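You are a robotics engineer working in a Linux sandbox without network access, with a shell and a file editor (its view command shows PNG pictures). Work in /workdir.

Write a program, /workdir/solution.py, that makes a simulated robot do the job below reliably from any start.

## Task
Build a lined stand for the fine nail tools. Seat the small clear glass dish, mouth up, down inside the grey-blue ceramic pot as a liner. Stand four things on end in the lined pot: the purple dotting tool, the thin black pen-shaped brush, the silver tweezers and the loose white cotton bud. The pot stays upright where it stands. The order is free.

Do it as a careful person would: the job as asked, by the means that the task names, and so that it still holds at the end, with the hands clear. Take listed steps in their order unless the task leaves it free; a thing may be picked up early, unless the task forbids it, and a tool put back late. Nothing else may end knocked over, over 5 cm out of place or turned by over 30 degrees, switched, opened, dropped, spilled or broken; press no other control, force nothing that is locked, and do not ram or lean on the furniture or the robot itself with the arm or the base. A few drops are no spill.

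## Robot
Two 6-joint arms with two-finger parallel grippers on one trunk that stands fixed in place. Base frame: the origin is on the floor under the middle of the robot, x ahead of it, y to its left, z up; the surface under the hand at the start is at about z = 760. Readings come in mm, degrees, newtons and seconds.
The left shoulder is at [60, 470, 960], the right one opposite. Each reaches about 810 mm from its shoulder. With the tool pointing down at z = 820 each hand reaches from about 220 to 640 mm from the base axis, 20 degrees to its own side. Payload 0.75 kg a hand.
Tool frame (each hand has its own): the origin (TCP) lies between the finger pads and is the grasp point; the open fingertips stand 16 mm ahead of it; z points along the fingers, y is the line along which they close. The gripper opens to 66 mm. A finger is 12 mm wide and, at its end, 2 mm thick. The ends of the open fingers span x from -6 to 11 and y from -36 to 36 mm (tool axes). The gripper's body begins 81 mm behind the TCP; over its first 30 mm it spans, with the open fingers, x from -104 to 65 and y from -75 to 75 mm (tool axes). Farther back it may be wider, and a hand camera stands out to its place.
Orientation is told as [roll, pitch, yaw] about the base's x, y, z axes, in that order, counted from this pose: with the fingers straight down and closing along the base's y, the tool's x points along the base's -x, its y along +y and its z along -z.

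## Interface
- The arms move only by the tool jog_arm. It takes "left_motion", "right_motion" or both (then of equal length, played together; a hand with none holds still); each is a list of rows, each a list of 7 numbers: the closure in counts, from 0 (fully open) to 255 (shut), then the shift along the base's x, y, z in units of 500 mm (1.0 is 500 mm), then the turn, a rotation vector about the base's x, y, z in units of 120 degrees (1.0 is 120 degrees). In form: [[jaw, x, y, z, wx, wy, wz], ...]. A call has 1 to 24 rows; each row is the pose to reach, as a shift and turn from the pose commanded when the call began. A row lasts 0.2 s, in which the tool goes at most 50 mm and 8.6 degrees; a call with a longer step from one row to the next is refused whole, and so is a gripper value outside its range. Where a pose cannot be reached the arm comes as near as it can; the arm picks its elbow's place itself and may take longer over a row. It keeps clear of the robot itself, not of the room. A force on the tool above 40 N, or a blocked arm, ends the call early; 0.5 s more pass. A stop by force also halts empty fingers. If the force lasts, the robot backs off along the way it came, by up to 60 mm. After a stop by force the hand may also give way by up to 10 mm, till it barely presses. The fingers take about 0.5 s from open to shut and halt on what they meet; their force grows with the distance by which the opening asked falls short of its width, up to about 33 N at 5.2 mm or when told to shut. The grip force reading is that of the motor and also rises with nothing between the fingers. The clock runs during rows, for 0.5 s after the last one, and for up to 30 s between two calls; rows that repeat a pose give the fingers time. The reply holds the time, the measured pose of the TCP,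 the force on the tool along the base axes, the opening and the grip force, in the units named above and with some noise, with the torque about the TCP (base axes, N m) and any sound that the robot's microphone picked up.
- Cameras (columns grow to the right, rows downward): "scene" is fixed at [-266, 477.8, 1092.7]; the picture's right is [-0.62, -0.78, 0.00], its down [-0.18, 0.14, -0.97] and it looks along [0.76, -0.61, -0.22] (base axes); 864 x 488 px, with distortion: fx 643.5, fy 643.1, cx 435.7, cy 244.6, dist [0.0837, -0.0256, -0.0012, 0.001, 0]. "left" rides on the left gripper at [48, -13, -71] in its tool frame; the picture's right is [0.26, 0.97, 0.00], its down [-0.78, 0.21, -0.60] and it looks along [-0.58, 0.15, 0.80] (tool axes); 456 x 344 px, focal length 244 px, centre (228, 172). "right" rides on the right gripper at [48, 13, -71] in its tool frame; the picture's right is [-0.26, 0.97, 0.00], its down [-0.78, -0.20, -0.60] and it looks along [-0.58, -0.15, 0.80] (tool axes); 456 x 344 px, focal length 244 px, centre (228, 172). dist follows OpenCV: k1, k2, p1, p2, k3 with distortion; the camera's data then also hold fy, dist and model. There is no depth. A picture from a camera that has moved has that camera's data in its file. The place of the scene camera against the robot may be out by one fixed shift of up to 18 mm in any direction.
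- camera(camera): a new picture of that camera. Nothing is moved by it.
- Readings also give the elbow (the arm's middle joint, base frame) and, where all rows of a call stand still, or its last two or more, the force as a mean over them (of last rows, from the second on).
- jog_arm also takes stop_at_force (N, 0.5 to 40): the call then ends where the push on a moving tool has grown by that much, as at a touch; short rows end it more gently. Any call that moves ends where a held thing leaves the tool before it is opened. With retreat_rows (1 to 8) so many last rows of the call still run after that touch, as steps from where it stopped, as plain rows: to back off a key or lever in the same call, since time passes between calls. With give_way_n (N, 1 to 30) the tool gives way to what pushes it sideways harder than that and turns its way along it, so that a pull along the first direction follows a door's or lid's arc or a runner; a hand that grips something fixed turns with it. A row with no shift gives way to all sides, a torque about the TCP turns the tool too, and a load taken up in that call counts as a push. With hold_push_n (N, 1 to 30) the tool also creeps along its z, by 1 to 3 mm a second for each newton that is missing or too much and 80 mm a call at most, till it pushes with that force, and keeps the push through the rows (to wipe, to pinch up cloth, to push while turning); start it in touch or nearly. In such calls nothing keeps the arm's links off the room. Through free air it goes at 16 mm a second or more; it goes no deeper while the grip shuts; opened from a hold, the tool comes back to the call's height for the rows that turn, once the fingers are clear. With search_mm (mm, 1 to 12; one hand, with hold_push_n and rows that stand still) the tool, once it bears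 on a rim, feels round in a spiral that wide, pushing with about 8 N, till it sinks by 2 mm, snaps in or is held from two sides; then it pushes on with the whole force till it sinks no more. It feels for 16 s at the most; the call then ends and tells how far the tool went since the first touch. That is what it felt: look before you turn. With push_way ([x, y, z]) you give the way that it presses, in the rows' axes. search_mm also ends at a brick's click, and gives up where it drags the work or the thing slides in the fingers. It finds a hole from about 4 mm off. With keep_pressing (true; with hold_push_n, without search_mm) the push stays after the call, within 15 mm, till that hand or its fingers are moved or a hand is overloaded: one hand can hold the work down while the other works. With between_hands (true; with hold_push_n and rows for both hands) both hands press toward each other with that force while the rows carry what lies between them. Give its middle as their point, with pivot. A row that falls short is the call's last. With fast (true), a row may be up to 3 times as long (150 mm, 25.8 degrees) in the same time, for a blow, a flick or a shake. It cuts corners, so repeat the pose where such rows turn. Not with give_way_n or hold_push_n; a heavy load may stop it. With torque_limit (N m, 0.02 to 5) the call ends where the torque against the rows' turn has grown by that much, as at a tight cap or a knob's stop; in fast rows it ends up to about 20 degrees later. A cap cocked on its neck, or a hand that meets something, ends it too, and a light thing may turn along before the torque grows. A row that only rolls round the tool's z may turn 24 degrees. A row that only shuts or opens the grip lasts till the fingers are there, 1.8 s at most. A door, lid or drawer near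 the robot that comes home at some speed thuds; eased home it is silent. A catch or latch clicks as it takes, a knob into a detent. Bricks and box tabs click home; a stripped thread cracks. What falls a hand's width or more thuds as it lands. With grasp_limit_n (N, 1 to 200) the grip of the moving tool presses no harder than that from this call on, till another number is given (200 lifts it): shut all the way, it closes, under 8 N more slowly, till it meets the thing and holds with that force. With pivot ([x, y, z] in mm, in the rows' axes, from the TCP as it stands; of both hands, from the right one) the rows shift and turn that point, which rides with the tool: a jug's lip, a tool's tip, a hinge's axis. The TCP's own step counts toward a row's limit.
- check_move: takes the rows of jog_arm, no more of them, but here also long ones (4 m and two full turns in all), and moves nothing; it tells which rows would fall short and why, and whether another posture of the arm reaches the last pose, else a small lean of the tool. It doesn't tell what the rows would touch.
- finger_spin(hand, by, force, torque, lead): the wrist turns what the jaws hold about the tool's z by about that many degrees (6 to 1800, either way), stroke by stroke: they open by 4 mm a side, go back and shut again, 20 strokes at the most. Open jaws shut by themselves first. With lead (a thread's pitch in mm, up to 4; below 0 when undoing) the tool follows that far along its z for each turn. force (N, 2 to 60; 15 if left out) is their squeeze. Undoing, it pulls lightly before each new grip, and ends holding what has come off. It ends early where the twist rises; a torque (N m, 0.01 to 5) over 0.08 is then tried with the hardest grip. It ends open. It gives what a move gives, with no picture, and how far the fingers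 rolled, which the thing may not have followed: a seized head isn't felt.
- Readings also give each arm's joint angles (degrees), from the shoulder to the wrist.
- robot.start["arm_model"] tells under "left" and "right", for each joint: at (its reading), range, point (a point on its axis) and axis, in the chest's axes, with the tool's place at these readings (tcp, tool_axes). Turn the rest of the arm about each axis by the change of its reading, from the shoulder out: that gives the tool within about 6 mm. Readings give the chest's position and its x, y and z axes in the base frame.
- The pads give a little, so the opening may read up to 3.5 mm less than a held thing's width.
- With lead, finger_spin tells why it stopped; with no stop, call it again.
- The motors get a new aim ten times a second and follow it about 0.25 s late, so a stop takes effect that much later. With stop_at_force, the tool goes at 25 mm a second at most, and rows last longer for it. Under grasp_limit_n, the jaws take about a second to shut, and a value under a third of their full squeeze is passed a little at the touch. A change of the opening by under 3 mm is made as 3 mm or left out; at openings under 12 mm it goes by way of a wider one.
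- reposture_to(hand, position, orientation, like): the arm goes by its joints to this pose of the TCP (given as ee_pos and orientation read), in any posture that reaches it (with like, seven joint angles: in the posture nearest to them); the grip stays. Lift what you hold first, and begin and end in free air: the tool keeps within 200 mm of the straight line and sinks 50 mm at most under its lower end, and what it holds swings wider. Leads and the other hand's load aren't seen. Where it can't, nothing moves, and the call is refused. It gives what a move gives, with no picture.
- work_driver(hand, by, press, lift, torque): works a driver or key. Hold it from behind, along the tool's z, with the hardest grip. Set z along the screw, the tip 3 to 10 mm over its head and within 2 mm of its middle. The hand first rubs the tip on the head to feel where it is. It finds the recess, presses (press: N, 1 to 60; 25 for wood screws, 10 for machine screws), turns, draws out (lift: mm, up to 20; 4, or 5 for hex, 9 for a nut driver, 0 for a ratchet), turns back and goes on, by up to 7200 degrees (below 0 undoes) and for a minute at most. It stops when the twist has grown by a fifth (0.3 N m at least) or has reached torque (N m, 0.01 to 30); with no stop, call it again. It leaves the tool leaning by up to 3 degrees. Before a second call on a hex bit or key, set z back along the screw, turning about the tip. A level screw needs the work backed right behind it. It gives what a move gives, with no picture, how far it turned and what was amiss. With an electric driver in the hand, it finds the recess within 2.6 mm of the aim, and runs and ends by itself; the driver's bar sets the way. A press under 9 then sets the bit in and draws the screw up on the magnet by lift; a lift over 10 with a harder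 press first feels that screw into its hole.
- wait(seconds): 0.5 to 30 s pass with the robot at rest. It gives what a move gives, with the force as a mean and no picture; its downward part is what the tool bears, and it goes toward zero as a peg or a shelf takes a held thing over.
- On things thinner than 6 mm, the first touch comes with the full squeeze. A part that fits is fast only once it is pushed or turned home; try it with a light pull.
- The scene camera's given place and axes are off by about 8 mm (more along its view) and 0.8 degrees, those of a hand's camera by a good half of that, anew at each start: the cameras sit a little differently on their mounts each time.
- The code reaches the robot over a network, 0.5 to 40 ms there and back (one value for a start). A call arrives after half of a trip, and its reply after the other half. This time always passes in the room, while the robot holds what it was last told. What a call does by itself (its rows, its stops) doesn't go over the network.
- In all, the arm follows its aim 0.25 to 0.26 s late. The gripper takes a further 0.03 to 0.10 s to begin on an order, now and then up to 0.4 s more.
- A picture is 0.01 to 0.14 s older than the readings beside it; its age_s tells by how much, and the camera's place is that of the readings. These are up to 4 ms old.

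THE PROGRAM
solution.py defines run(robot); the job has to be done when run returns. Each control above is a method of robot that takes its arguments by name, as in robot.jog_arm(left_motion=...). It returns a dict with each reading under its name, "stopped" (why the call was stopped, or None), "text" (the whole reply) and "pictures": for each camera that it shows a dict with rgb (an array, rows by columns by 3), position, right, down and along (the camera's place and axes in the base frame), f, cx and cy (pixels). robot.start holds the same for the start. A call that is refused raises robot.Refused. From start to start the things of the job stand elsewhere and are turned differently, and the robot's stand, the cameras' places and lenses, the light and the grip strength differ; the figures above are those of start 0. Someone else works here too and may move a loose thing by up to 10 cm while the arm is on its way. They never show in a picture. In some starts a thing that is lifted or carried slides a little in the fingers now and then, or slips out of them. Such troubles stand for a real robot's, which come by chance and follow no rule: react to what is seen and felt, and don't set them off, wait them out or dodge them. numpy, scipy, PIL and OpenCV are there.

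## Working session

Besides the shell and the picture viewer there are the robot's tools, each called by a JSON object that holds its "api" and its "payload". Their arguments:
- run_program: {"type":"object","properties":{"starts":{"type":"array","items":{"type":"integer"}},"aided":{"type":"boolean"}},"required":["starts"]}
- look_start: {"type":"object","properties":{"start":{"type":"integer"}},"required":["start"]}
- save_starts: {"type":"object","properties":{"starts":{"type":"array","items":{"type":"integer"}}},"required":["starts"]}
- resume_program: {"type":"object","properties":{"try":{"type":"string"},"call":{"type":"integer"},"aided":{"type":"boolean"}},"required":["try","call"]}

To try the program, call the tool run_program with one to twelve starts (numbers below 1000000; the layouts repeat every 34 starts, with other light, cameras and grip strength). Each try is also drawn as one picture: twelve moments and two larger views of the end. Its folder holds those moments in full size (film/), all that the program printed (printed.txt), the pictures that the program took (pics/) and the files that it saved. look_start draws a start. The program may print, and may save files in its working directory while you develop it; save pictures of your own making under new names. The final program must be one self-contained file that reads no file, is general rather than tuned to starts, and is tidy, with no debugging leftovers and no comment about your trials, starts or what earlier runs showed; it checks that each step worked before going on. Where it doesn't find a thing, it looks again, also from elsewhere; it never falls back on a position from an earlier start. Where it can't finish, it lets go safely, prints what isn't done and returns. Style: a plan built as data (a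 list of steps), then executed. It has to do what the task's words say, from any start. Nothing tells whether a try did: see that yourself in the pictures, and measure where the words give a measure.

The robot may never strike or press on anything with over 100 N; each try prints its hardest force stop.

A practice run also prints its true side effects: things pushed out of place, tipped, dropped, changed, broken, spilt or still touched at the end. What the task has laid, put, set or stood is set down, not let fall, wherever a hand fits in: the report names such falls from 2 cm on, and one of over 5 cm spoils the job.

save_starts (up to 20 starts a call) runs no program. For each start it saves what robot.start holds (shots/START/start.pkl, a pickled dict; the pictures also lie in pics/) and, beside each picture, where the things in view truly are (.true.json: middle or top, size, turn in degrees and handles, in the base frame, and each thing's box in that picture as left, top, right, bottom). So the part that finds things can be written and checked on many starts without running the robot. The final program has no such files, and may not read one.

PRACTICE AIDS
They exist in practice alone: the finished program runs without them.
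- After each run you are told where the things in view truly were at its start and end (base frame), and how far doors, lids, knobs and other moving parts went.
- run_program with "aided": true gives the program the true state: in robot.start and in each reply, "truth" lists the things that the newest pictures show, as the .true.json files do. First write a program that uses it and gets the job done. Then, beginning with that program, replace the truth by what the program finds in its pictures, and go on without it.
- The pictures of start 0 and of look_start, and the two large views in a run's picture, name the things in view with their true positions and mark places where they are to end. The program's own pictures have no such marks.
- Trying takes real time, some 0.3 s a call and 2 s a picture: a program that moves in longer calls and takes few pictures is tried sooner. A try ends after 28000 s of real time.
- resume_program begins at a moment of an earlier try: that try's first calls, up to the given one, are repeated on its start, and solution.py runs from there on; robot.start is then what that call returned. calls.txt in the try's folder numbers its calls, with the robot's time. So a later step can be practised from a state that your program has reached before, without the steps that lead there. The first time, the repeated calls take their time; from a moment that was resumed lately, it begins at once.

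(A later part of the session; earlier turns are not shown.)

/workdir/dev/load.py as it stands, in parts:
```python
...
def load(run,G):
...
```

{"api": "run_program", "payload": {"starts": [62,64,65,66,67,68,69,70,71,73,74,75], "aided": true}}

```text
start 62: the program ran to its end; ended at 427 s after 260 calls; force stops 0; side effects: none; picture: runs/021_start62/film.png
truly, at the start (base frame, mm): glass dish middle [344.0, -88.0, 774.0], turned 120.0 degrees; tool pot middle [467.0, 112.0, 795.0], turned 80.0 degrees; dotting tool middle [383.0, 157.0, 764.0], turned -90.0 degrees; clean-up brush middle [340.0, 168.0, 764.0], turned -90.0 degrees; decal tweezers middle [484.0, -111.0, 765.0], turned 77.0 degrees; cotton bud middle [340.0, 10.0, 762.0], turned 0.0 degrees; tweezers arm middle [477.0, -116.0, 764.0], turned to -0.0 degrees (shut 0.0, open 4.0); polish brush cap middle [555.0, -155.0, 798.0], turned -115.0 degrees; polish brush cap middle [565.0, -215.0, 798.0], turned -101.0 degrees; blue stamping polish middle [555.0, -155.0, 783.0], turned -115.0 degrees; silver stamping polish middle [555.0, -65.0, 785.0], turned -80.0 degrees; white stamping polish middle [565.0, -215.0, 783.0], turned -101.0 degrees; polish brush cap middle [570.0, -280.0, 798.0], turned -59.0 degrees; polish brush cap middle [625.0, -160.0, 798.0], turned -87.0 degrees; practice nail on the grey stand middle [533.0, 215.0, 778.0], turned -78.0 degrees; practice nail on the white stand middle [540.0, 270.0, 778.0], turned -95.0 degrees
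truly, at the end (base frame, mm): tool pot middle [467.0, 112.0, 795.0], turned 79.0 degrees; dotting tool middle [474.0, 108.0, 834.0], turned 4.0 degrees; clean-up brush middle [490.0, 106.0, 831.0], turned -5.0 degrees; decal tweezers middle [483.0, 115.0, 821.0], turned -163.0 degrees; cotton bud middle [483.0, 108.0, 807.0], turned -9.0 degrees; polish brush cap middle [570.0, -280.0, 798.0], turned -59.0 degrees; polish brush cap middle [565.0, -215.0, 798.0], turned -101.0 degrees; gel polish bottle middle [570.0, -280.0, 783.0], turned -59.0 degrees; white stamping polish middle [565.0, -215.0, 783.0], turned -101.0 degrees; polish brush cap middle [555.0, -155.0, 798.0], turned -115.0 degrees; tweezers arm middle [488.0, 112.0, 826.0], turned to -0.0 degrees (shut 0.0, open 4.0); blue stamping polish middle [555.0, -155.0, 783.0], turned -115.0 degrees; polish brush cap middle [635.0, -220.0, 798.0], turned -73.0 degrees
truly, parts that move: tweezers arm turns from 0 (shut) to 4 (open) degrees: -0 at the start, -0 to 4.2 on the way, -0 at the end; jelly stamper head slides from 0 (shut) to 4 (open) mm: -0 at the start, -0 to -0 on the way, -0 at the end; sticky roll turns from 0 (shut) to 360 (open) degrees: -0 at the start, -0 to -0 on the way, -0 at the end
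Done: the lined pot holds all four things.

start 64: the program ran to its end; ended at 437 s after 263 calls; force stops 0; side effects: none; picture: runs/021_start64/film.png
truly, at the start (base frame, mm): glass dish middle [477.0, 42.0, 774.0], turned -18.0 degrees; tool pot middle [498.0, 139.0, 795.0], turned -110.0 degrees; dotting tool middle [433.0, 207.0, 764.0], turned -90.0 degrees; clean-up brush middle [390.0, 218.0, 764.0], turned -90.0 degrees; decal tweezers middle [379.0, -132.0, 765.0], turned -98.0 degrees; cotton bud middle [390.0, 60.0, 762.0], turned 0.0 degrees; tweezers arm middle [384.0, -126.0, 764.0], turned to -0.0 degrees (shut 0.0, open 4.0); polish brush cap middle [605.0, -105.0, 798.0], turned -115.0 degrees; polish brush cap middle [615.0, -165.0, 798.0], turned -101.0 degrees; blue stamping polish middle [605.0, -105.0, 783.0], turned -115.0 degrees; silver stamping polish middle [605.0, -15.0, 785.0], turned -80.0 degrees; white stamping polish middle [615.0, -165.0, 783.0], turned -101.0 degrees; polish brush cap middle [620.0, -230.0, 798.0], turned -59.0 degrees; polish brush cap middle [675.0, -110.0, 798.0], turned -87.0 degrees; gel polish bottle middle [620.0, -230.0, 783.0], turned -59.0 degrees; polish brush cap middle [685.0, -170.0, 798.0], turned -73.0 degrees
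truly, at the end (base frame, mm): tool pot middle [498.0, 139.0, 795.0], turned -110.0 degrees; dotting tool middle [513.0, 136.0, 832.0], turned 2.0 degrees; clean-up brush middle [520.0, 131.0, 831.0], turned 46.0 degrees; decal tweezers middle [519.0, 140.0, 824.0], turned 27.0 degrees; practice nail on the pink stand middle [600.0, 405.0, 777.0], turned -86.0 degrees; practice nail on the white stand middle [590.0, 320.0, 778.0], turned -95.0 degrees; practice nail on the yellow stand middle [605.0, 465.0, 777.0], turned -68.0 degrees; practice nail on the grey stand middle [583.0, 265.0, 778.0], turned -78.0 degrees; practice nail on the black stand middle [650.0, 325.0, 778.0], turned -104.0 degrees; practice nail on the green stand middle [660.0, 405.0, 777.0], turned -77.0 degrees
truly, parts that move: tweezers arm turns from 0 (shut) to 4 (open) degrees: -0 at the start, -0 to 4.2 on the way, -0 at the end; jelly stamper head slides from 0 (shut) to 4 (open) mm: -0 at the start, -0 to -0 on the way, -0 at the end; dispenser lid turns from 0 (shut) to 125 (open) degrees: 0 at the start, 0 to 0 on the way, 0 at the end
Done: the lined pot holds all four things.

start 65: the program ran to its end; ended at 423 s after 257 calls; force stops 0; side effects: none; picture: runs/021_start65/film.png
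truly, at the start (base frame, mm): glass dish middle [413.0, -118.0, 774.0], turned -175.0 degrees; tool pot middle [415.0, 17.0, 795.0], turned 74.0 degrees; dotting tool middle [383.0, 157.0, 764.0], turned -90.0 degrees; clean-up brush middle [340.0, 168.0, 764.0], turned -90.0 degrees; decal tweezers middle [327.0, 23.0, 765.0], turned 91.0 degrees; cotton bud middle [340.0, 10.0, 762.0], turned 0.0 degrees; tweezers arm middle [323.0, 16.0, 764.0], turned to -0.0 degrees (shut 0.0, open 4.0); practice nail on the grey stand middle [533.0, 215.0, 778.0], turned -78.0 degrees; polish brush cap middle [555.0, -155.0, 798.0], turned -115.0 degrees; practice nail on the white stand middle [540.0, 270.0, 778.0], turned -95.0 degrees; polish brush cap middle [565.0, -215.0, 798.0], turned -101.0 degrees; blue stamping polish middle [555.0, -155.0, 783.0], turned -115.0 degrees; practice nail on the pink stand middle [550.0, 355.0, 777.0], turned -86.0 degrees; silver stamping polish middle [555.0, -65.0, 785.0], turned -80.0 degrees; practice nail on the black stand middle [600.0, 275.0, 778.0], turned -104.0 degrees; polish brush cap middle [570.0, -280.0, 798.0], turned -59.0 degrees
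truly, at the end (base frame, mm): tool pot middle [415.0, 17.0, 795.0], turned 74.0 degrees; dotting tool middle [429.0, 23.0, 834.0], turned -13.0 degrees; clean-up brush middle [439.0, 15.0, 833.0], turned -3.0 degrees; decal tweezers middle [435.0, 22.0, 827.0], turned 2.0 degrees; polish brush cap middle [570.0, -280.0, 798.0], turned -59.0 degrees; polish brush cap middle [565.0, -215.0, 798.0], turned -101.0 degrees; gel polish bottle middle [570.0, -280.0, 783.0], turned -59.0 degrees; practice nail on the grey stand middle [533.0, 215.0, 778.0], turned -78.0 degrees; white stamping polish middle [565.0, -215.0, 783.0], turned -101.0 degrees; polish brush cap middle [555.0, -155.0, 798.0], turned -115.0 degrees; polish brush cap middle [635.0, -220.0, 798.0], turned -73.0 degrees; blue stamping polish middle [555.0, -155.0, 783.0], turned -115.0 degrees
truly, parts that move: tweezers arm turns from 0 (shut) to 4 (open) degrees: -0 at the start, -0 to 4.2 on the way, -0 at the end; jelly stamper head slides from 0 (shut) to 4 (open) mm: -0 at the start, -0 to -0 on the way, -0 at the end
Done: the lined pot holds all four things.

start 66: the program ran to its end; ended at 422 s after 260 calls; force stops 0; side effects: none; picture: runs/021_start66/film.png
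truly, at the start (base frame, mm): glass dish middle [439.0, -91.0, 774.0], turned -66.0 degrees; tool pot middle [514.0, 26.0, 795.0], turned 8.0 degrees; dotting tool middle [433.0, 107.0, 764.0], turned -90.0 degrees; clean-up brush middle [390.0, 118.0, 764.0], turned -90.0 degrees; decal tweezers middle [323.0, -125.0, 765.0], turned 77.0 degrees; cotton bud middle [390.0, -40.0, 762.0], turned 0.0 degrees; tweezers arm middle [316.0, -130.0, 764.0], turned to -0.0 degrees (shut 0.0, open 4.0); polish brush cap middle [605.0, -205.0, 798.0], turned -115.0 degrees; silver stamping polish middle [605.0, -115.0, 785.0], turned -80.0 degrees; blue stamping polish middle [605.0, -205.0, 783.0], turned -115.0 degrees; polish brush cap middle [615.0, -265.0, 798.0], turned -101.0 degrees; white stamping polish middle [615.0, -265.0, 783.0], turned -101.0 degrees; polish brush cap middle [620.0, -330.0, 798.0], turned -59.0 degrees; polish brush cap middle [675.0, -210.0, 798.0], turned -87.0 degrees; practice nail on the grey stand middle [583.0, 165.0, 778.0], turned -78.0 degrees; gel polish bottle middle [620.0, -330.0, 783.0], turned -59.0 degrees
truly, at the end (base frame, mm): tool pot middle [514.0, 25.0, 795.0], turned 8.0 degrees; dotting tool middle [531.0, 24.0, 831.0], turned -5.0 degrees; clean-up brush middle [535.0, 18.0, 829.0], turned -10.0 degrees; decal tweezers middle [535.0, 29.0, 822.0], turned -19.0 degrees; polish brush cap middle [620.0, -330.0, 798.0], turned -59.0 degrees; polish brush cap middle [615.0, -265.0, 798.0], turned -101.0 degrees; gel polish bottle middle [620.0, -330.0, 783.0], turned -59.0 degrees; polish brush cap middle [605.0, -205.0, 798.0], turned -115.0 degrees; white stamping polish middle [615.0, -265.0, 783.0], turned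 -101.0 degrees; practice nail on the white stand middle [590.0, 220.0, 778.0], turned -95.0 degrees
truly, parts that move: tweezers arm turns from 0 (shut) to 4 (open) degrees: -0 at the start, -0 to 4.2 on the way, -0 at the end; jelly stamper head slides from 0 (shut) to 4 (open) mm: -0 at the start, -0 to -0 on the way, -0 at the end; sticky roll turns from 0 (shut) to 360 (open) degrees: -0 at the start, -0 to -0 on the way, -0 at the end
Done: the lined pot holds all four things.

start 67: the program ran to its end; ended at 555 s after 347 calls; force stops 0; side effects: none; picture: runs/021_start67/film.png
truly, at the start (base frame, mm): glass dish middle [466.0, 26.0, 774.0], turned 102.0 degrees; tool pot middle [453.0, 144.0, 795.0], turned -38.0 degrees; dotting tool middle [383.0, 107.0, 764.0], turned -90.0 degrees; clean-up brush middle [340.0, 118.0, 764.0], turned -90.0 degrees; decal tweezers middle [403.0, -180.0, 765.0], turned 95.0 degrees; cotton bud middle [340.0, -40.0, 762.0], turned 0.0 degrees; tweezers arm middle [398.0, -187.0, 764.0], turned to -0.0 degrees (shut 0.0, open 4.0); polish brush cap middle [555.0, -205.0, 798.0], turned -115.0 degrees; silver stamping polish middle [555.0, -115.0, 785.0], turned -80.0 degrees; blue stamping polish middle [555.0, -205.0, 783.0], turned -115.0 degrees; polish brush cap middle [565.0, -265.0, 798.0], turned -101.0 degrees; white stamping polish middle [565.0, -265.0, 783.0], turned -101.0 degrees; polish brush cap middle [625.0, -210.0, 798.0], turned -87.0 degrees; polish brush cap middle [570.0, -330.0, 798.0], turned -59.0 degrees; practice nail on the grey stand middle [533.0, 165.0, 778.0], turned -78.0 degrees; black stamping polish middle [625.0, -210.0, 783.0], turned -87.0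 degrees
truly, at the end (base frame, mm): glass dish middle [452.0, 148.0, 780.0], turned 97.0 degrees; tool pot middle [453.0, 144.0, 795.0], turned -39.0 degrees; dotting tool middle [468.0, 142.0, 831.0], turned 7.0 degrees; clean-up brush middle [474.0, 137.0, 828.0], turned -14.0 degrees; decal tweezers middle [471.0, 147.0, 821.0], turned -20.0 degrees; cotton bud middle [468.0, 136.0, 807.0], turned 34.0 degrees; polish brush cap middle [570.0, -330.0, 798.0], turned -59.0 degrees; practice nail on the yellow stand middle [555.0, 365.0, 777.0], turned -68.0 degrees; tweezers arm middle [468.0, 153.0, 817.0], turned to -0.0 degrees (shut 0.0, open 4.0); polish brush cap middle [565.0, -265.0, 798.0], turned -101.0 degrees; practice nail on the pink stand middle [550.0, 305.0, 777.0], turned -86.0 degrees; gel polish bottle middle [570.0, -330.0, 783.0], turned -59.0 degrees; polish brush cap middle [555.0, -205.0, 798.0], turned -115.0 degrees; white stamping polish middle [565.0, -265.0, 783.0], turned -101.0 degrees; practice nail on the white stand middle [540.0, 220.0, 778.0], turned -95.0 degrees; blue stamping polish middle [555.0, -205.0, 783.0], turned -115.0 degrees
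truly, parts that move: tweezers arm turns from 0 (shut) to 4 (open) degrees: -0 at the start, -0 to 4.2 on the way, -0 at the end; jelly stamper head slides from 0 (shut) to 4 (open) mm: -0 at the start, -0 to -0 on the way, -0 at the end; sticky roll turns from 0 (shut) to 360 (open) degrees: -0 at the start, -0 to -0 on the way, -0 at the end
The cotton bud is hard to see in the pot, but it is nowhere on the table.
Done: the lined pot holds all four things.

start 68: the program ran to its end; ended at 438 s after 262 calls; force stops 0; side effects: none; picture: runs/021_start68/film.png
truly, at the start (base frame, mm): glass dish middle [457.0, -33.0, 774.0], turned -80.0 degrees; tool pot middle [449.0, 83.0, 795.0], turned -166.0 degrees; dotting tool middle [383.0, 157.0, 764.0], turned -90.0 degrees; clean-up brush middle [340.0, 167.0, 764.0], turned -90.0 degrees; decal tweezers middle [398.0, -104.0, 765.0], turned -73.0 degrees; cotton bud middle [340.0, 10.0, 762.0], turned 0.0 degrees; tweezers arm middle [401.0, -97.0, 764.0], turned to -0.0 degrees (shut 0.0, open 4.0); polish brush cap middle [555.0, -155.0, 798.0], turned -115.0 degrees; polish brush cap middle [565.0, -215.0, 798.0], turned -101.0 degrees; silver stamping polish middle [555.0, -65.0, 785.0], turned -80.0 degrees; blue stamping polish middle [555.0, -155.0, 783.0], turned -115.0 degrees; practice nail on the grey stand middle [533.0, 215.0, 778.0], turned -78.0 degrees; practice nail on the white stand middle [540.0, 270.0, 778.0], turned -95.0 degrees; polish brush cap middle [570.0, -280.0, 798.0], turned -59.0 degrees; white stamping polish middle [565.0, -215.0, 783.0], turned -101.0 degrees; polish brush cap middle [625.0, -160.0, 798.0], turned -87.0 degrees
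truly, at the end (base frame, mm): tool pot middle [450.0, 83.0, 795.0], turned -166.0 degrees; dotting tool middle [464.0, 82.0, 831.0], turned 1.0 degrees; clean-up brush middle [472.0, 76.0, 833.0], turned 18.0 degrees; decal tweezers middle [470.0, 82.0, 824.0], turned 4.0 degrees; cotton bud middle [467.0, 80.0, 809.0], turned -46.0 degrees; polish brush cap middle [570.0, -280.0, 798.0], turned -59.0 degrees; practice nail on the yellow stand middle [555.0, 415.0, 777.0], turned -68.0 degrees; practice nail on the pink stand middle [550.0, 355.0, 777.0], turned -86.0 degrees; polish brush cap middle [565.0, -215.0, 798.0], turned -101.0 degrees; practice nail on the white stand middle [540.0, 270.0, 778.0], turned -95.0 degrees; gel polish bottle middle [570.0, -280.0, 783.0], turned -59.0 degrees; practice nail on the grey stand middle [533.0, 215.0, 778.0], turned -78.0 degrees; polish brush cap middle [555.0, -155.0, 798.0], turned -115.0 degrees; practice nail on the green stand middle [610.0, 355.0, 777.0], turned -77.0 degrees; practice nail on the purple stand middle [622.0, 418.0, 777.0], turned -98.0 degrees; practice nail on the black stand middle [600.0, 275.0, 778.0], turned -104.0 degrees
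truly, parts that move: tweezers arm turns from 0 (shut) to 4 (open) degrees: -0 at the start, -0 to 4.2 on the way, -0 at the end; jelly stamper head slides from 0 (shut) to 4 (open) mm: -0 at the start, -0 to -0 on the way, -0 at the end; dispenser lid turns from 0 (shut) to 125 (open) degrees: 0 at the start, 0 to 0 on the way, 0 at the end
Done: the lined pot holds all four things.

start 69: the program ran to its end; ended at 590 s after 348 calls; force stops 0; side effects: none; picture: runs/021_start69/film.png
truly, at the start (base frame, mm): glass dish middle [377.0, 9.0, 774.0], turned 12.0 degrees; tool pot middle [440.0, 104.0, 795.0], turned 92.0 degrees; dotting tool middle [383.0, 157.0, 764.0], turned -90.0 degrees; clean-up brush middle [340.0, 167.0, 764.0], turned -90.0 degrees; decal tweezers middle [308.0, -152.0, 765.0], turned -98.0 degrees; cotton bud middle [340.0, 10.0, 762.0], turned 0.0 degrees; tweezers arm middle [314.0, -146.0, 764.0], turned to -0.0 degrees (shut 0.0, open 4.0); polish brush cap middle [555.0, -155.0, 798.0], turned -115.0 degrees; polish brush cap middle [565.0, -215.0, 798.0], turned -101.0 degrees; blue stamping polish middle [555.0, -155.0, 783.0], turned -115.0 degrees; silver stamping polish middle [555.0, -65.0, 785.0], turned -80.0 degrees; polish brush cap middle [570.0, -280.0, 798.0], turned -59.0 degrees; white stamping polish middle [565.0, -215.0, 783.0], turned -101.0 degrees; polish brush cap middle [625.0, -160.0, 798.0], turned -87.0 degrees; practice nail on the grey stand middle [533.0, 215.0, 778.0], turned -78.0 degrees; polish brush cap middle [635.0, -220.0, 798.0], turned -73.0 degrees
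truly, at the end (base frame, mm): tool pot middle [440.0, 104.0, 795.0], turned 92.0 degrees; dotting tool middle [458.0, 113.0, 827.0], turned -28.0 degrees; clean-up brush middle [457.0, 90.0, 833.0], turned 13.0 degrees; decal tweezers middle [459.0, 98.0, 820.0], turned -20.0 degrees; polish brush cap middle [570.0, -280.0, 798.0], turned -59.0 degrees; polish brush cap middle [565.0, -215.0, 798.0], turned -101.0 degrees; gel polish bottle middle [570.0, -280.0, 783.0], turned -59.0 degrees; practice nail on the grey stand middle [533.0, 215.0, 778.0], turned -78.0 degrees; tweezers arm middle [452.0, 100.0, 817.0], turned to -0.0 degrees (shut 0.0, open 4.0); white stamping polish middle [565.0, -215.0, 783.0], turned -101.0 degrees; polish brush cap middle [555.0, -155.0, 798.0], turned -115.0 degrees; polish brush cap middle [635.0, -220.0, 798.0], turned -73.0 degrees; blue stamping polish middle [555.0, -155.0, 783.0], turned -115.0 degrees
truly, parts that move: tweezers arm turns from 0 (shut) to 4 (open) degrees: -0 at the start, -0 to 4.2 on the way, -0 at the end; jelly stamper head slides from 0 (shut) to 4 (open) mm: -0 at the start, -0 to -0 on the way, -0 at the end; sticky roll turns from 0 (shut) to 360 (open) degrees: -0 at the start, -0 to -0 on the way, -0 at the end
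The cotton bud is hard to see in the pot, but it is nowhere on the table.
Done: the lined pot holds all four things.

start 70: the program ran to its end; ended at 440 s after 264 calls; force stops 0; side effects: none; picture: runs/021_start70/film.png
truly, at the start (base frame, mm): glass dish middle [358.0, -10.0, 774.0], turned -23.0 degrees; tool pot middle [503.0, 107.0, 795.0], turned 96.0 degrees; dotting tool middle [433.0, 157.0, 764.0], turned -90.0 degrees; clean-up brush middle [390.0, 167.0, 764.0], turned -90.0 degrees; decal tweezers middle [491.0, -174.0, 765.0], turned -56.0 degrees; cotton bud middle [390.0, 10.0, 762.0], turned 0.0 degrees; practice nail on the grey stand middle [583.0, 215.0, 778.0], turned -78.0 degrees; practice nail on the white stand middle [590.0, 270.0, 778.0], turned -95.0 degrees; tweezers arm middle [491.0, -166.0, 764.0], turned to -0.0 degrees (shut 0.0, open 4.0); practice nail on the pink stand middle [600.0, 355.0, 777.0], turned -86.0 degrees; practice nail on the black stand middle [650.0, 275.0, 778.0], turned -104.0 degrees; polish brush cap middle [605.0, -155.0, 798.0], turned -115.0 degrees; practice nail on the yellow stand middle [605.0, 415.0, 777.0], turned -68.0 degrees; jelly stamper head middle [720.0, 265.0, 813.0], slid to -0.0 (shut 0.0, open 4.0); practice nail on the green stand middle [660.0, 355.0, 777.0], turned -77.0 degrees; silver stamping polish middle [605.0, -65.0, 785.0], turned -80.0 degrees
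truly, at the end (base frame, mm): tool pot middle [503.0, 107.0, 795.0], turned 96.0 degrees; dotting tool middle [518.0, 105.0, 831.0], turned 4.0 degrees; clean-up brush middle [525.0, 96.0, 833.0], turned -17.0 degrees; polish brush cap middle [620.0, -280.0, 798.0], turned -59.0 degrees; practice nail on the pink stand middle [600.0, 355.0, 777.0], turned -86.0 degrees; practice nail on the yellow stand middle [605.0, 415.0, 777.0], turned -68.0 degrees; practice nail on the white stand middle [590.0, 270.0, 778.0], turned -95.0 degrees; tweezers arm middle [520.0, 111.0, 818.0], turned to -0.0 degrees (shut 0.0, open 4.0); polish brush cap middle [615.0, -215.0, 798.0], turned -101.0 degrees; gel polish bottle middle [620.0, -280.0, 783.0], turned -59.0 degrees; practice nail on the grey stand middle [583.0, 215.0, 778.0], turned -78.0 degrees
truly, parts that move: tweezers arm turns from 0 (shut) to 4 (open) degrees: -0 at the start, -0 to 4.2 on the way, -0 at the end; jelly stamper head slides from 0 (shut) to 4 (open) mm: -0 at the start, -0 to -0 on the way, -0 at the end
Done: the lined pot holds all four things.

start 71: the program ran to its end; ended at 510 s after 306 calls; force stops 0; side effects: none; picture: runs/021_start71/film.png
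truly, at the start (base frame, mm): glass dish middle [503.0, -22.0, 774.0], turned 134.0 degrees; tool pot middle [493.0, 74.0, 795.0], turned -54.0 degrees; dotting tool middle [433.0, 107.0, 764.0], turned -90.0 degrees; clean-up brush middle [390.0, 118.0, 764.0], turned -90.0 degrees; decal tweezers middle [425.0, -144.0, 765.0], turned 41.0 degrees; cotton bud middle [390.0, -40.0, 762.0], turned 0.0 degrees; tweezers arm middle [417.0, -145.0, 764.0], turned to -0.0 degrees (shut 0.0, open 4.0); practice nail on the grey stand middle [583.0, 165.0, 778.0], turned -78.0 degrees
truly, at the end (base frame, mm): tool pot middle [494.0, 74.0, 795.0], turned -53.0 degrees; dotting tool middle [508.0, 75.0, 832.0], turned -54.0 degrees; clean-up brush middle [517.0, 68.0, 833.0], turned 11.0 degrees; polish brush cap middle [620.0, -330.0, 798.0], turned -59.0 degrees; polish brush cap middle [615.0, -265.0, 798.0], turned -101.0 degrees; practice nail on the pink stand middle [600.0, 305.0, 777.0], turned -86.0 degrees; gel polish bottle middle [620.0, -330.0, 783.0], turned -59.0 degrees; polish brush cap middle [605.0, -205.0, 798.0], turned -115.0 degrees; white stamping polish middle [615.0, -265.0, 783.0], turned -101.0 degrees; practice nail on the white stand middle [590.0, 220.0, 778.0], turned -95.0 degrees
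truly, parts that move: tweezers arm turns from 0 (shut) to 4 (open) degrees: -0 at the start, -0 to 4.2 on the way, -0 at the end; jelly stamper head slides from 0 (shut) to 4 (open) mm: -0 at the start, -0 to -0 on the way, -0 at the end; sticky roll turns from 0 (shut) to 360 (open) degrees: -0 at the start, -0 to -0 on the way, -0 at the end
Done: the lined pot holds all four things.

start 73: the program ran to its end; ended at 434 s after 263 calls; force stops 0; side effects: none; picture: runs/021_start73/film.png
truly, at the start (base frame, mm): glass dish middle [311.0, -24.0, 774.0], turned -165.0 degrees; tool pot middle [408.0, 45.0, 795.0], turned -177.0 degrees; dotting tool middle [383.0, 157.0, 764.0], turned -90.0 degrees; clean-up brush middle [340.0, 168.0, 764.0], turned -90.0 degrees; decal tweezers middle [462.0, -107.0, 765.0], turned 69.0 degrees; cotton bud middle [340.0, 10.0, 762.0], turned 0.0 degrees; tweezers arm middle [455.0, -111.0, 764.0], turned to -0.0 degrees (shut 0.0, open 4.0); practice nail on the grey stand middle [533.0, 215.0, 778.0], turned -78.0 degrees; practice nail on the white stand middle [540.0, 270.0, 778.0], turned -95.0 degrees; polish brush cap middle [555.0, -155.0, 798.0], turned -115.0 degrees; polish brush cap middle [565.0, -215.0, 798.0], turned -101.0 degrees; blue stamping polish middle [555.0, -155.0, 783.0], turned -115.0 degrees; silver stamping polish middle [555.0, -65.0, 785.0], turned -80.0 degrees; practice nail on the pink stand middle [550.0, 355.0, 777.0], turned -86.0 degrees; practice nail on the black stand middle [600.0, 275.0, 778.0], turned -104.0 degrees; white stamping polish middle [565.0, -215.0, 783.0], turned -101.0 degrees
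truly, at the end (base frame, mm): tool pot middle [408.0, 45.0, 795.0], turned -178.0 degrees; dotting tool middle [423.0, 42.0, 831.0], turned 12.0 degrees; clean-up brush middle [429.0, 33.0, 831.0], turned 32.0 degrees; decal tweezers middle [426.0, 49.0, 822.0], turned -161.0 degrees; practice nail on the pink stand middle [550.0, 355.0, 777.0], turned -86.0 degrees; polish brush cap middle [570.0, -280.0, 798.0], turned -59.0 degrees; practice nail on the yellow stand middle [555.0, 415.0, 777.0], turned -68.0 degrees; practice nail on the white stand middle [540.0, 270.0, 778.0], turned -95.0 degrees; polish brush cap middle [565.0, -215.0, 798.0], turned -101.0 degrees; gel polish bottle middle [570.0, -280.0, 783.0], turned -59.0 degrees; practice nail on the grey stand middle [533.0, 215.0, 778.0], turned -78.0 degrees; practice nail on the green stand middle [610.0, 355.0, 777.0], turned -77.0 degrees; practice nail on the purple stand middle [622.0, 418.0, 777.0], turned -98.0 degrees; white stamping polish middle [565.0, -215.0, 783.0], turned -101.0 degrees; practice nail on the black stand middle [600.0, 275.0, 778.0], turned -104.0 degrees; polish brush cap middle [555.0, -155.0, 798.0], turned -115.0 degrees
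truly, parts that move: tweezers arm turns from 0 (shut) to 4 (open) degrees: -0 at the start, -0 to 4.2 on the way, -0 at the end; jelly stamper head slides from 0 (shut) to 4 (open) mm: -0 at the start, -0 to -0 on the way, -0 at the end
Done: the lined pot holds all four things.

start 74: the program ran to its end; ended at 508 s after 306 calls; force stops 0; side effects: none; picture: runs/021_start74/film.png
truly, at the start (base frame, mm): glass dish middle [377.0, -122.0, 774.0], turned 124.0 degrees; tool pot middle [445.0, 115.0, 795.0], turned 150.0 degrees; dotting tool middle [383.0, 157.0, 764.0], turned -90.0 degrees; clean-up brush middle [340.0, 167.0, 764.0], turned -90.0 degrees; decal tweezers middle [319.0, -124.0, 765.0], turned 103.0 degrees; cotton bud middle [340.0, 10.0, 762.0], turned 0.0 degrees; tweezers arm middle [315.0, -131.0, 764.0], turned to -0.0 degrees (shut 0.0, open 4.0); polish brush cap middle [555.0, -155.0, 798.0], turned -115.0 degrees; silver stamping polish middle [555.0, -65.0, 785.0], turned -80.0 degrees; polish brush cap middle [565.0, -215.0, 798.0], turned -101.0 degrees; blue stamping polish middle [555.0, -155.0, 783.0], turned -115.0 degrees; practice nail on the grey stand middle [533.0, 215.0, 778.0], turned -78.0 degrees; white stamping polish middle [565.0, -215.0, 783.0], turned -101.0 degrees; polish brush cap middle [625.0, -160.0, 798.0], turned -87.0 degrees; polish brush cap middle [570.0, -280.0, 798.0], turned -59.0 degrees; practice nail on the white stand middle [540.0, 270.0, 778.0], turned -95.0 degrees
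truly, at the end (base frame, mm): tool pot middle [445.0, 115.0, 795.0], turned 150.0 degrees; dotting tool middle [467.0, 125.0, 832.0], turned -20.0 degrees; clean-up brush middle [468.0, 107.0, 833.0], turned -14.0 degrees; decal tweezers middle [464.0, 115.0, 822.0], turned 6.0 degrees; polish brush cap middle [570.0, -280.0, 798.0], turned -59.0 degrees; practice nail on the yellow stand middle [555.0, 415.0, 777.0], turned -68.0 degrees; practice nail on the pink stand middle [550.0, 355.0, 777.0], turned -86.0 degrees; polish brush cap middle [565.0, -215.0, 798.0], turned -101.0 degrees; practice nail on the white stand middle [540.0, 270.0, 778.0], turned -95.0 degrees; gel polish bottle middle [570.0, -280.0, 783.0], turned -59.0 degrees; practice nail on the grey stand middle [533.0, 215.0, 778.0], turned -78.0 degrees; white stamping polish middle [565.0, -215.0, 783.0], turned -101.0 degrees; polish brush cap middle [555.0, -155.0, 798.0], turned -115.0 degrees; practice nail on the green stand middle [610.0, 355.0, 777.0], turned -77.0 degrees; practice nail on the purple stand middle [622.0, 418.0, 777.0], turned -98.0 degrees; practice nail on the black stand middle [600.0, 275.0, 778.0], turned -104.0 degrees
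truly, parts that move: tweezers arm turns from 0 (shut) to 4 (open) degrees: -0 at the start, -0 to 4.2 on the way, -0 at the end; jelly stamper head slides from 0 (shut) to 4 (open) mm: -0 at the start, -0 to -0 on the way, -0 at the end
Done: the lined pot holds all four things.

start 75: the program ran to its end; ended at 449 s after 264 calls; force stops 0; side effects: none; picture: runs/021_start75/film.png
truly, at the start (base frame, mm): glass dish middle [402.0, -16.0, 774.0], turned 162.0 degrees; tool pot middle [457.0, 115.0, 795.0], turned 77.0 degrees; dotting tool middle [383.0, 157.0, 764.0], turned -90.0 degrees; clean-up brush middle [340.0, 168.0, 764.0], turned -90.0 degrees; decal tweezers middle [397.0, -184.0, 765.0], turned -78.0 degrees; cotton bud middle [340.0, 10.0, 762.0], turned 0.0 degrees; tweezers arm middle [400.0, -177.0, 764.0], turned to -0.0 degrees (shut 0.0, open 4.0); polish brush cap middle [555.0, -155.0, 798.0], turned -115.0 degrees; polish brush cap middle [565.0, -215.0, 798.0], turned -101.0 degrees; silver stamping polish middle [555.0, -65.0, 785.0], turned -80.0 degrees; blue stamping polish middle [555.0, -155.0, 783.0], turned -115.0 degrees; white stamping polish middle [565.0, -215.0, 783.0], turned -101.0 degrees; polish brush cap middle [570.0, -280.0, 798.0], turned -59.0 degrees; polish brush cap middle [625.0, -160.0, 798.0], turned -87.0 degrees; practice nail on the grey stand middle [533.0, 215.0, 778.0], turned -78.0 degrees; polish brush cap middle [635.0, -220.0, 798.0], turned -73.0 degrees
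truly, at the end (base frame, mm): tool pot middle [457.0, 115.0, 795.0], turned 77.0 degrees; dotting tool middle [463.0, 121.0, 832.0], turned -6.0 degrees; clean-up brush middle [477.0, 118.0, 828.0], turned -66.0 degrees; decal tweezers middle [469.0, 125.0, 819.0], turned -158.0 degrees; cotton bud middle [473.0, 109.0, 808.0], turned -100.0 degrees; polish brush cap middle [570.0, -280.0, 798.0], turned -59.0 degrees; practice nail on the pink stand middle [550.0, 355.0, 777.0], turned -86.0 degrees; practice nail on the yellow stand middle [555.0, 415.0, 777.0], turned -68.0 degrees; practice nail on the white stand middle [540.0, 270.0, 778.0], turned -95.0 degrees; polish brush cap middle [565.0, -215.0, 798.0], turned -101.0 degrees; gel polish bottle middle [570.0, -280.0, 783.0], turned -59.0 degrees; tweezers arm middle [474.0, 121.0, 825.0], turned to -0.0 degrees (shut 0.0, open 4.0); practice nail on the grey stand middle [533.0, 215.0, 778.0], turned -78.0 degrees; practice nail on the green stand middle [610.0, 355.0, 777.0], turned -77.0 degrees; white stamping polish middle [565.0, -215.0, 783.0], turned -101.0 degrees; practice nail on the purple stand middle [622.0, 418.0, 777.0], turned -98.0 degrees
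truly, parts that move: tweezers arm turns from 0 (shut) to 4 (open) degrees: -0 at the start, -0 to 4.2 on the way, -0 at the end; jelly stamper head slides from 0 (shut) to 4 (open) mm: -0 at the start, -0 to -0 on the way, -0 at the end
Done: the lined pot holds all four things.
```

```bash
cd /workdir; python3 dev/sm.py runs/021_* | grep -E "start|END|<<|SEARCH|GONE" | cut -c1-200
```

```text
021_start62 sv .51,.49,.95,.86,.79,.82 
  END pot0 gl5,780/0 co16,807/24 de16,821/59 cl24,831/153 do8,834/165
021_start64 sv .56,.46,.94,.87,.76,.79 
  END pot0 gl6,780/0 co18,806/153 de21,824/66 cl23,831/153 do15,832/158
021_start65 sv .56,.51,.94,.86,.74,.82 
  END pot0 gl6,780/0 co20,809/15 de21,827/77 cl24,833/160 do15,834/164
021_start66 sv .52,.53,.95,.90,.85,.81 
  END pot1 gl2,780/0 co18,808/20 de21,822/80 cl22,829/151 do17,831/154
021_start67 sv .54,.44,.95,.86,.71,.80 
  #103 cot L0 s0.76/1 GONE SEARCH 
  #151 cot R0 s0.80/1 d0.7,1.1,F5 g1.4 p1/0.35 h1/-2°/29 in1.5,3.5@784 st3 SEARCH <<The cotton bud is hard to see in the pot, but it is nowhere on the table.>> 
  END pot0 gl4,780/0 co17,807/157 de18,821/62 cl22,828/148 do15,831/153
021_start68 sv .55,.49,.95,.89,.84,.83 
  END pot1 gl3,780/0 co17,809/156 de20,824/63 cl23,833/159 do14,831/155
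021_start69 sv .54,.50,.94,.85,.78,.80 
  #62 gla L0 s0.49/0 GONE SEARCH 
  #153 cot L0 s0.78/1 d0.8,0.1,F2 g1.2 p1/0.32 h3/-2°/23 in1.1,-0.5@789 st4 SEARCH <<The cotton bud is hard to see in the pot, but it is nowhere on the table.>> 
  END pot0 gl5,780/0 co16,807/157 de20,820/89 cl22,833/159 do20,827/146
021_start70 sv .50,.46,.95,.87,.69,.82 
  END pot0 gl5,780/0 co20,809/164 de20,824/64 cl25,833/159 do15,831/155
021_start71 sv .52,.41,.94,.85,.73,.85 
  #62 gla L11 s0.06/4 SEARCH 
  END pot1 gl3,780/0 co17,809/157 de20,824/64 cl24,833/159 do14,832/156
021_start73 sv .56,.48,.94,.86,.71,.79 
  END pot0 gl5,780/0 co19,808/20 de18,822/63 cl24,831/153 do15,831/155
021_start74 sv .57,.53,.93,.84,.84,.77 
  #62 gla L18 s0.20/1 SEARCH 
  END pot0 gl5,780/0 co19,808/160 de19,822/61 cl24,833/159 do24,832/156
021_start75 sv .55,.50,.95,.86,.79,.80 
  END pot0 gl5,780/0 co17,808/158 de16,819/56 cl20,828/147 do8,832/157
```

View /workdir/runs/021_start65/film.png

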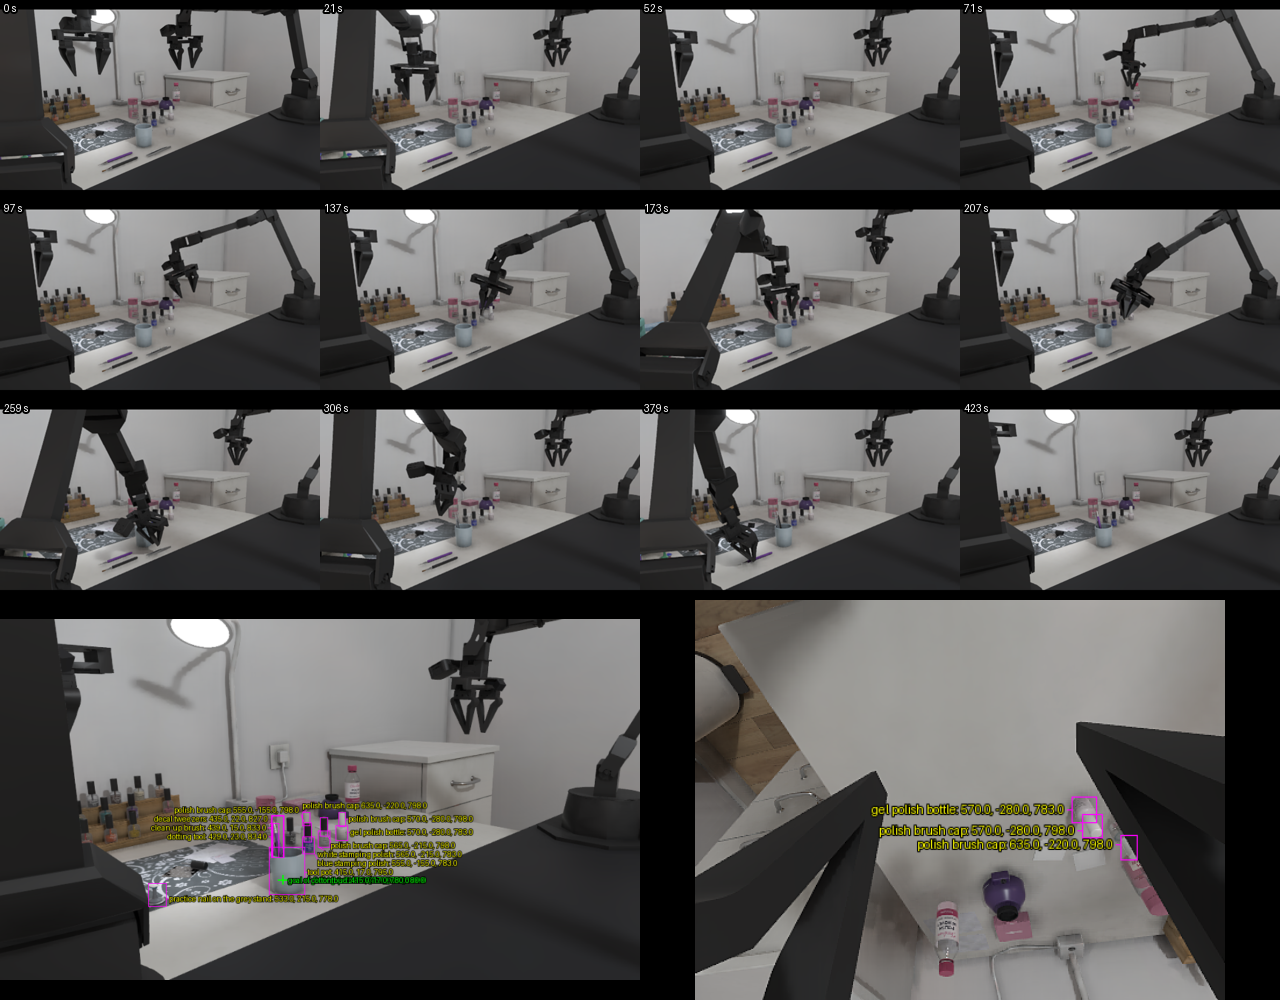

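```bash
cd /workdir && cat dev/drop.py; python3 dev/sm.py runs/017_start49 | cut -c1-330; grep -n "tweezers" runs/017_start49/log.txt | cut -c1-140 | tail -32;  python3 - <<'EOF'
import pickle
s,c,d=pickle.load(open('runs/017_start49/rec.pkl','rb'))
last=None
for k,x in enumerate(c):
    if x[0]=='camera':
        for t in x[2].get('truth',[]):
            if t['name']=='decal tweezers':
                now=(t['centre'],t['yaw'],t['tilt'])
                if now!=last: print(k,now,t.get('size')); last=now
EOF
```

```text
# ---- practice only: drops each thing once
_init = Job.__init__
def _new(self, robot):
    _init(self, robot); DBG_JOB.append(self)
DBG_JOB = []
Job.__init__ = _new
_dropped, _count = set(), collections.Counter()
_get = _Recorder.__getattr__
def _dropping(self, name):
    call = _get(self, name)
    if name != 'jog_arm': return call
    def jog(**kw):
        g = DBG_JOB[0].grasp if DBG_JOB else None
        if g is None or g.thing in _dropped or g.arm.name + '_motion' not in kw: return call(**kw)
        key = g.arm.name + '_motion'
        _count[g.thing] += 1
        if _count[g.thing] < MODE: return call(**kw)
        _dropped.add(g.thing)
        rows = kw[key] if MODE == 1 else kw[key][:int(len(kw[key]) * 0.6)]
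        call(**{key: rows})
        call(**{key: [[200, 0, 0, 0, 0, 0, 0]] * 4})
        r = dict(call(**{key: [[255, 0, 0, 0, 0, 0, 0]] * 3}))
        note('DROP', g.thing.name)
        if TELL: r['stopped'] = 'the held thing left the tool'
        return r
    return jog
_Recorder.__getattr__ = _dropping
_run2 = run
def run(robot):
    global MODE, TELL
    k = int(round(robot.start['left_ee_pos'][0] * 10))
    MODE, TELL = 1, k % 2 > 0
    print('MODE', MODE, TELL)
    _run2(robot)

_faked = set()
def _fake(method):
    old = getattr(Job, method)
    def new(self, *a):
        t = self.grasp.thing
        if t in (DISH, TWEEZERS) and t not in _faked:
            _faked.add(t); note('FAKE')
            self.table.spots[POT] = Spot(self.table.pot + ([-50, -40, 0] if t is DISH else [-30, 60, 0]), 0, 1)
        return old(self, *a)
    setattr(Job, method, new)
_fake('release_for_dish'); _fake('bearing_for')
017_start49 sv .56,.51,.95,.86,.75,.81 
  #62 gla L0 s0.51/0 d0.3,-0.1,F5 g3.6 <<Trouble: the left arm was stopped: the held thing left the tool>> SEARCH 
  #122 gla L0 s0.52/0 d0.8,-1.0,F5 g3.6 p65/0.24 p65/0.36 p65/0.40 p1/0.32 pi0,-1,1,2/0.32 in0.9,1.2@-26 li0.59,0.72,0° 
  #174 cot L0 s0.80/1 d1.5,0.5,F6 g2.1 <<Trouble: the left arm was stopped: the held thing left the tool>> SEARCH 
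  #233 cot L0 s0.80/1 d1.9,0.1,F6 g1.6 p1/0.33 h15/2°/36 h16/0°/31 h2/-2°/34 in0.9,-0.4@787 st11 
  #280 twe R2 s0.79/1 d0.3,0.2,F6 g1.0 <<Trouble: the right arm was stopped: the held thing left the tool>> SEARCH <<Trouble: the tweezers was not found>> SEARCH 
  #381 twe R1 s0.72/15 SEARCH <<Trouble: the tweezers was not found>> SEARCH <<Trouble: the tweezers was not found>> SEARCH 
  #504 twe R1 s0.72/13 SEARCH <<Trouble: the tweezers was not found>> 
  #549 bru L0 s0.81/0 d1.3,0.5,F4 g7.0 <<Trouble: the left arm was stopped: the held thing left the tool>> SEARCH 
  #608 bru L0 s0.81/1 d3.7,0.7,F5 g7.0 p1/0.34 h1/-2°/71 in0.7,-0.8@780 st35 
  #647 dot L0 s0.94/1 d0.8,0.5,F6 g7.0 <<Trouble: the left arm was stopped: the held thing left the tool>> SEARCH 
  #707 dot L0 s0.94/1 d1.6,0.6,F7 g6.8 p0/0.37 h0/0°/66 in1.7,-0.5@780 st17 
  #748 twe R1 s0.71/12 SEARCH <<Trouble: the tweezers was not found>> SEARCH <<Trouble: the tweezers was not found>> SEARCH 
  #873 twe R1 s0.71/13 SEARCH <<Trouble: the tweezers was not found>> SEARCH <<Trouble: the tweezers was not found>> SEARCH 
  #996 twe R1 s0.72/13 SEARCH 
  #1039 twe R1 s0.71/13 d0.4,0.3,F5 g7.8 <<Trouble: the tweezers cannot be brought upright over the pot>> put <<Not done: stand the tweezers in the pot>>
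  END pot0 gl4,780/0 co18,808/159 de277,787/91 cl23,829/150 do22,829/150
61:#298 DROP tweezers
67:#341 tweezers [450.4, -137.8, 764.5] 0.51
68:Trouble: the tweezers was not found
73:#381 tweezers [450.0, -137.7, 764.5] 0.56
74:#381 plan tweezers right 1.00 True [10.0, 0.0, 1.1] [0.21, 0.0, -0.98] 23
80:#424 tweezers [450.2, -137.6, 764.5] 0.50
81:Trouble: the tweezers was not found
86:#464 tweezers [451.0, -138.0, 764.5] 0.52
87:Trouble: the tweezers was not found
92:#504 tweezers [450.7, -138.0, 764.5] 0.56
93:#504 plan tweezers right 1.01 True [10.0, 0.0, 1.1] [0.21, 0.0, -0.98] 23
99:#547 tweezers [449.9, -137.4, 764.5] 0.51
100:Trouble: the tweezers was not found
111:#608 tweezers [449.9, -137.2, 764.5] 0.50
129:#707 tweezers [450.7, -138.3, 764.5] 0.55
138:#748 plan tweezers right 1.07 True [10.0, 0.0, 1.1] [0.21, 0.0, -0.98] 23
142:#793 tweezers [450.3, -137.6, 764.5] 0.51
143:Trouble: the tweezers was not found
146:#833 tweezers [450.9, -137.9, 764.5] 0.51
147:Trouble: the tweezers was not found
150:#873 tweezers [450.3, -137.9, 764.5] 0.56
151:#873 plan tweezers right 1.00 True [10.0, 0.0, 1.1] [0.21, 0.0, -0.98] 23
155:#916 tweezers [449.5, -137.1, 764.5] 0.51
156:Trouble: the tweezers was not found
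159:#956 tweezers [451.0, -137.8, 764.5] 0.49
160:Trouble: the tweezers was not found
163:#996 tweezers [450.7, -138.1, 764.5] 0.55
164:#996 plan tweezers right 1.13 True [10.0, 0.0, 1.1] [0.21, 0.0, -0.98] 23
168:#1039 tweezers [450.2, -137.6, 764.5] 0.52
169:#1039 plan tweezers right 1.10 True [10.0, 0.0, 1.1] [0.21, 0.0, -0.98] 23
174:Trouble: the tweezers cannot be brought upright over the pot
176:Not done: stand the tweezers in the pot
3 ([451.0, -157.0, 765.0], -38.0, 2) [110.0, 5.0, 9.0]
294 ([453.0, -156.0, 765.0], -35.0, 1) [110.0, 5.0, 9.0]
304 ([460.0, -146.0, 766.0], -33.0, 90) [110.0, 5.0, 9.0]
1054 ([458.0, -146.0, 787.0], -33.0, 91) [110.0, 5.0, 9.0]
```

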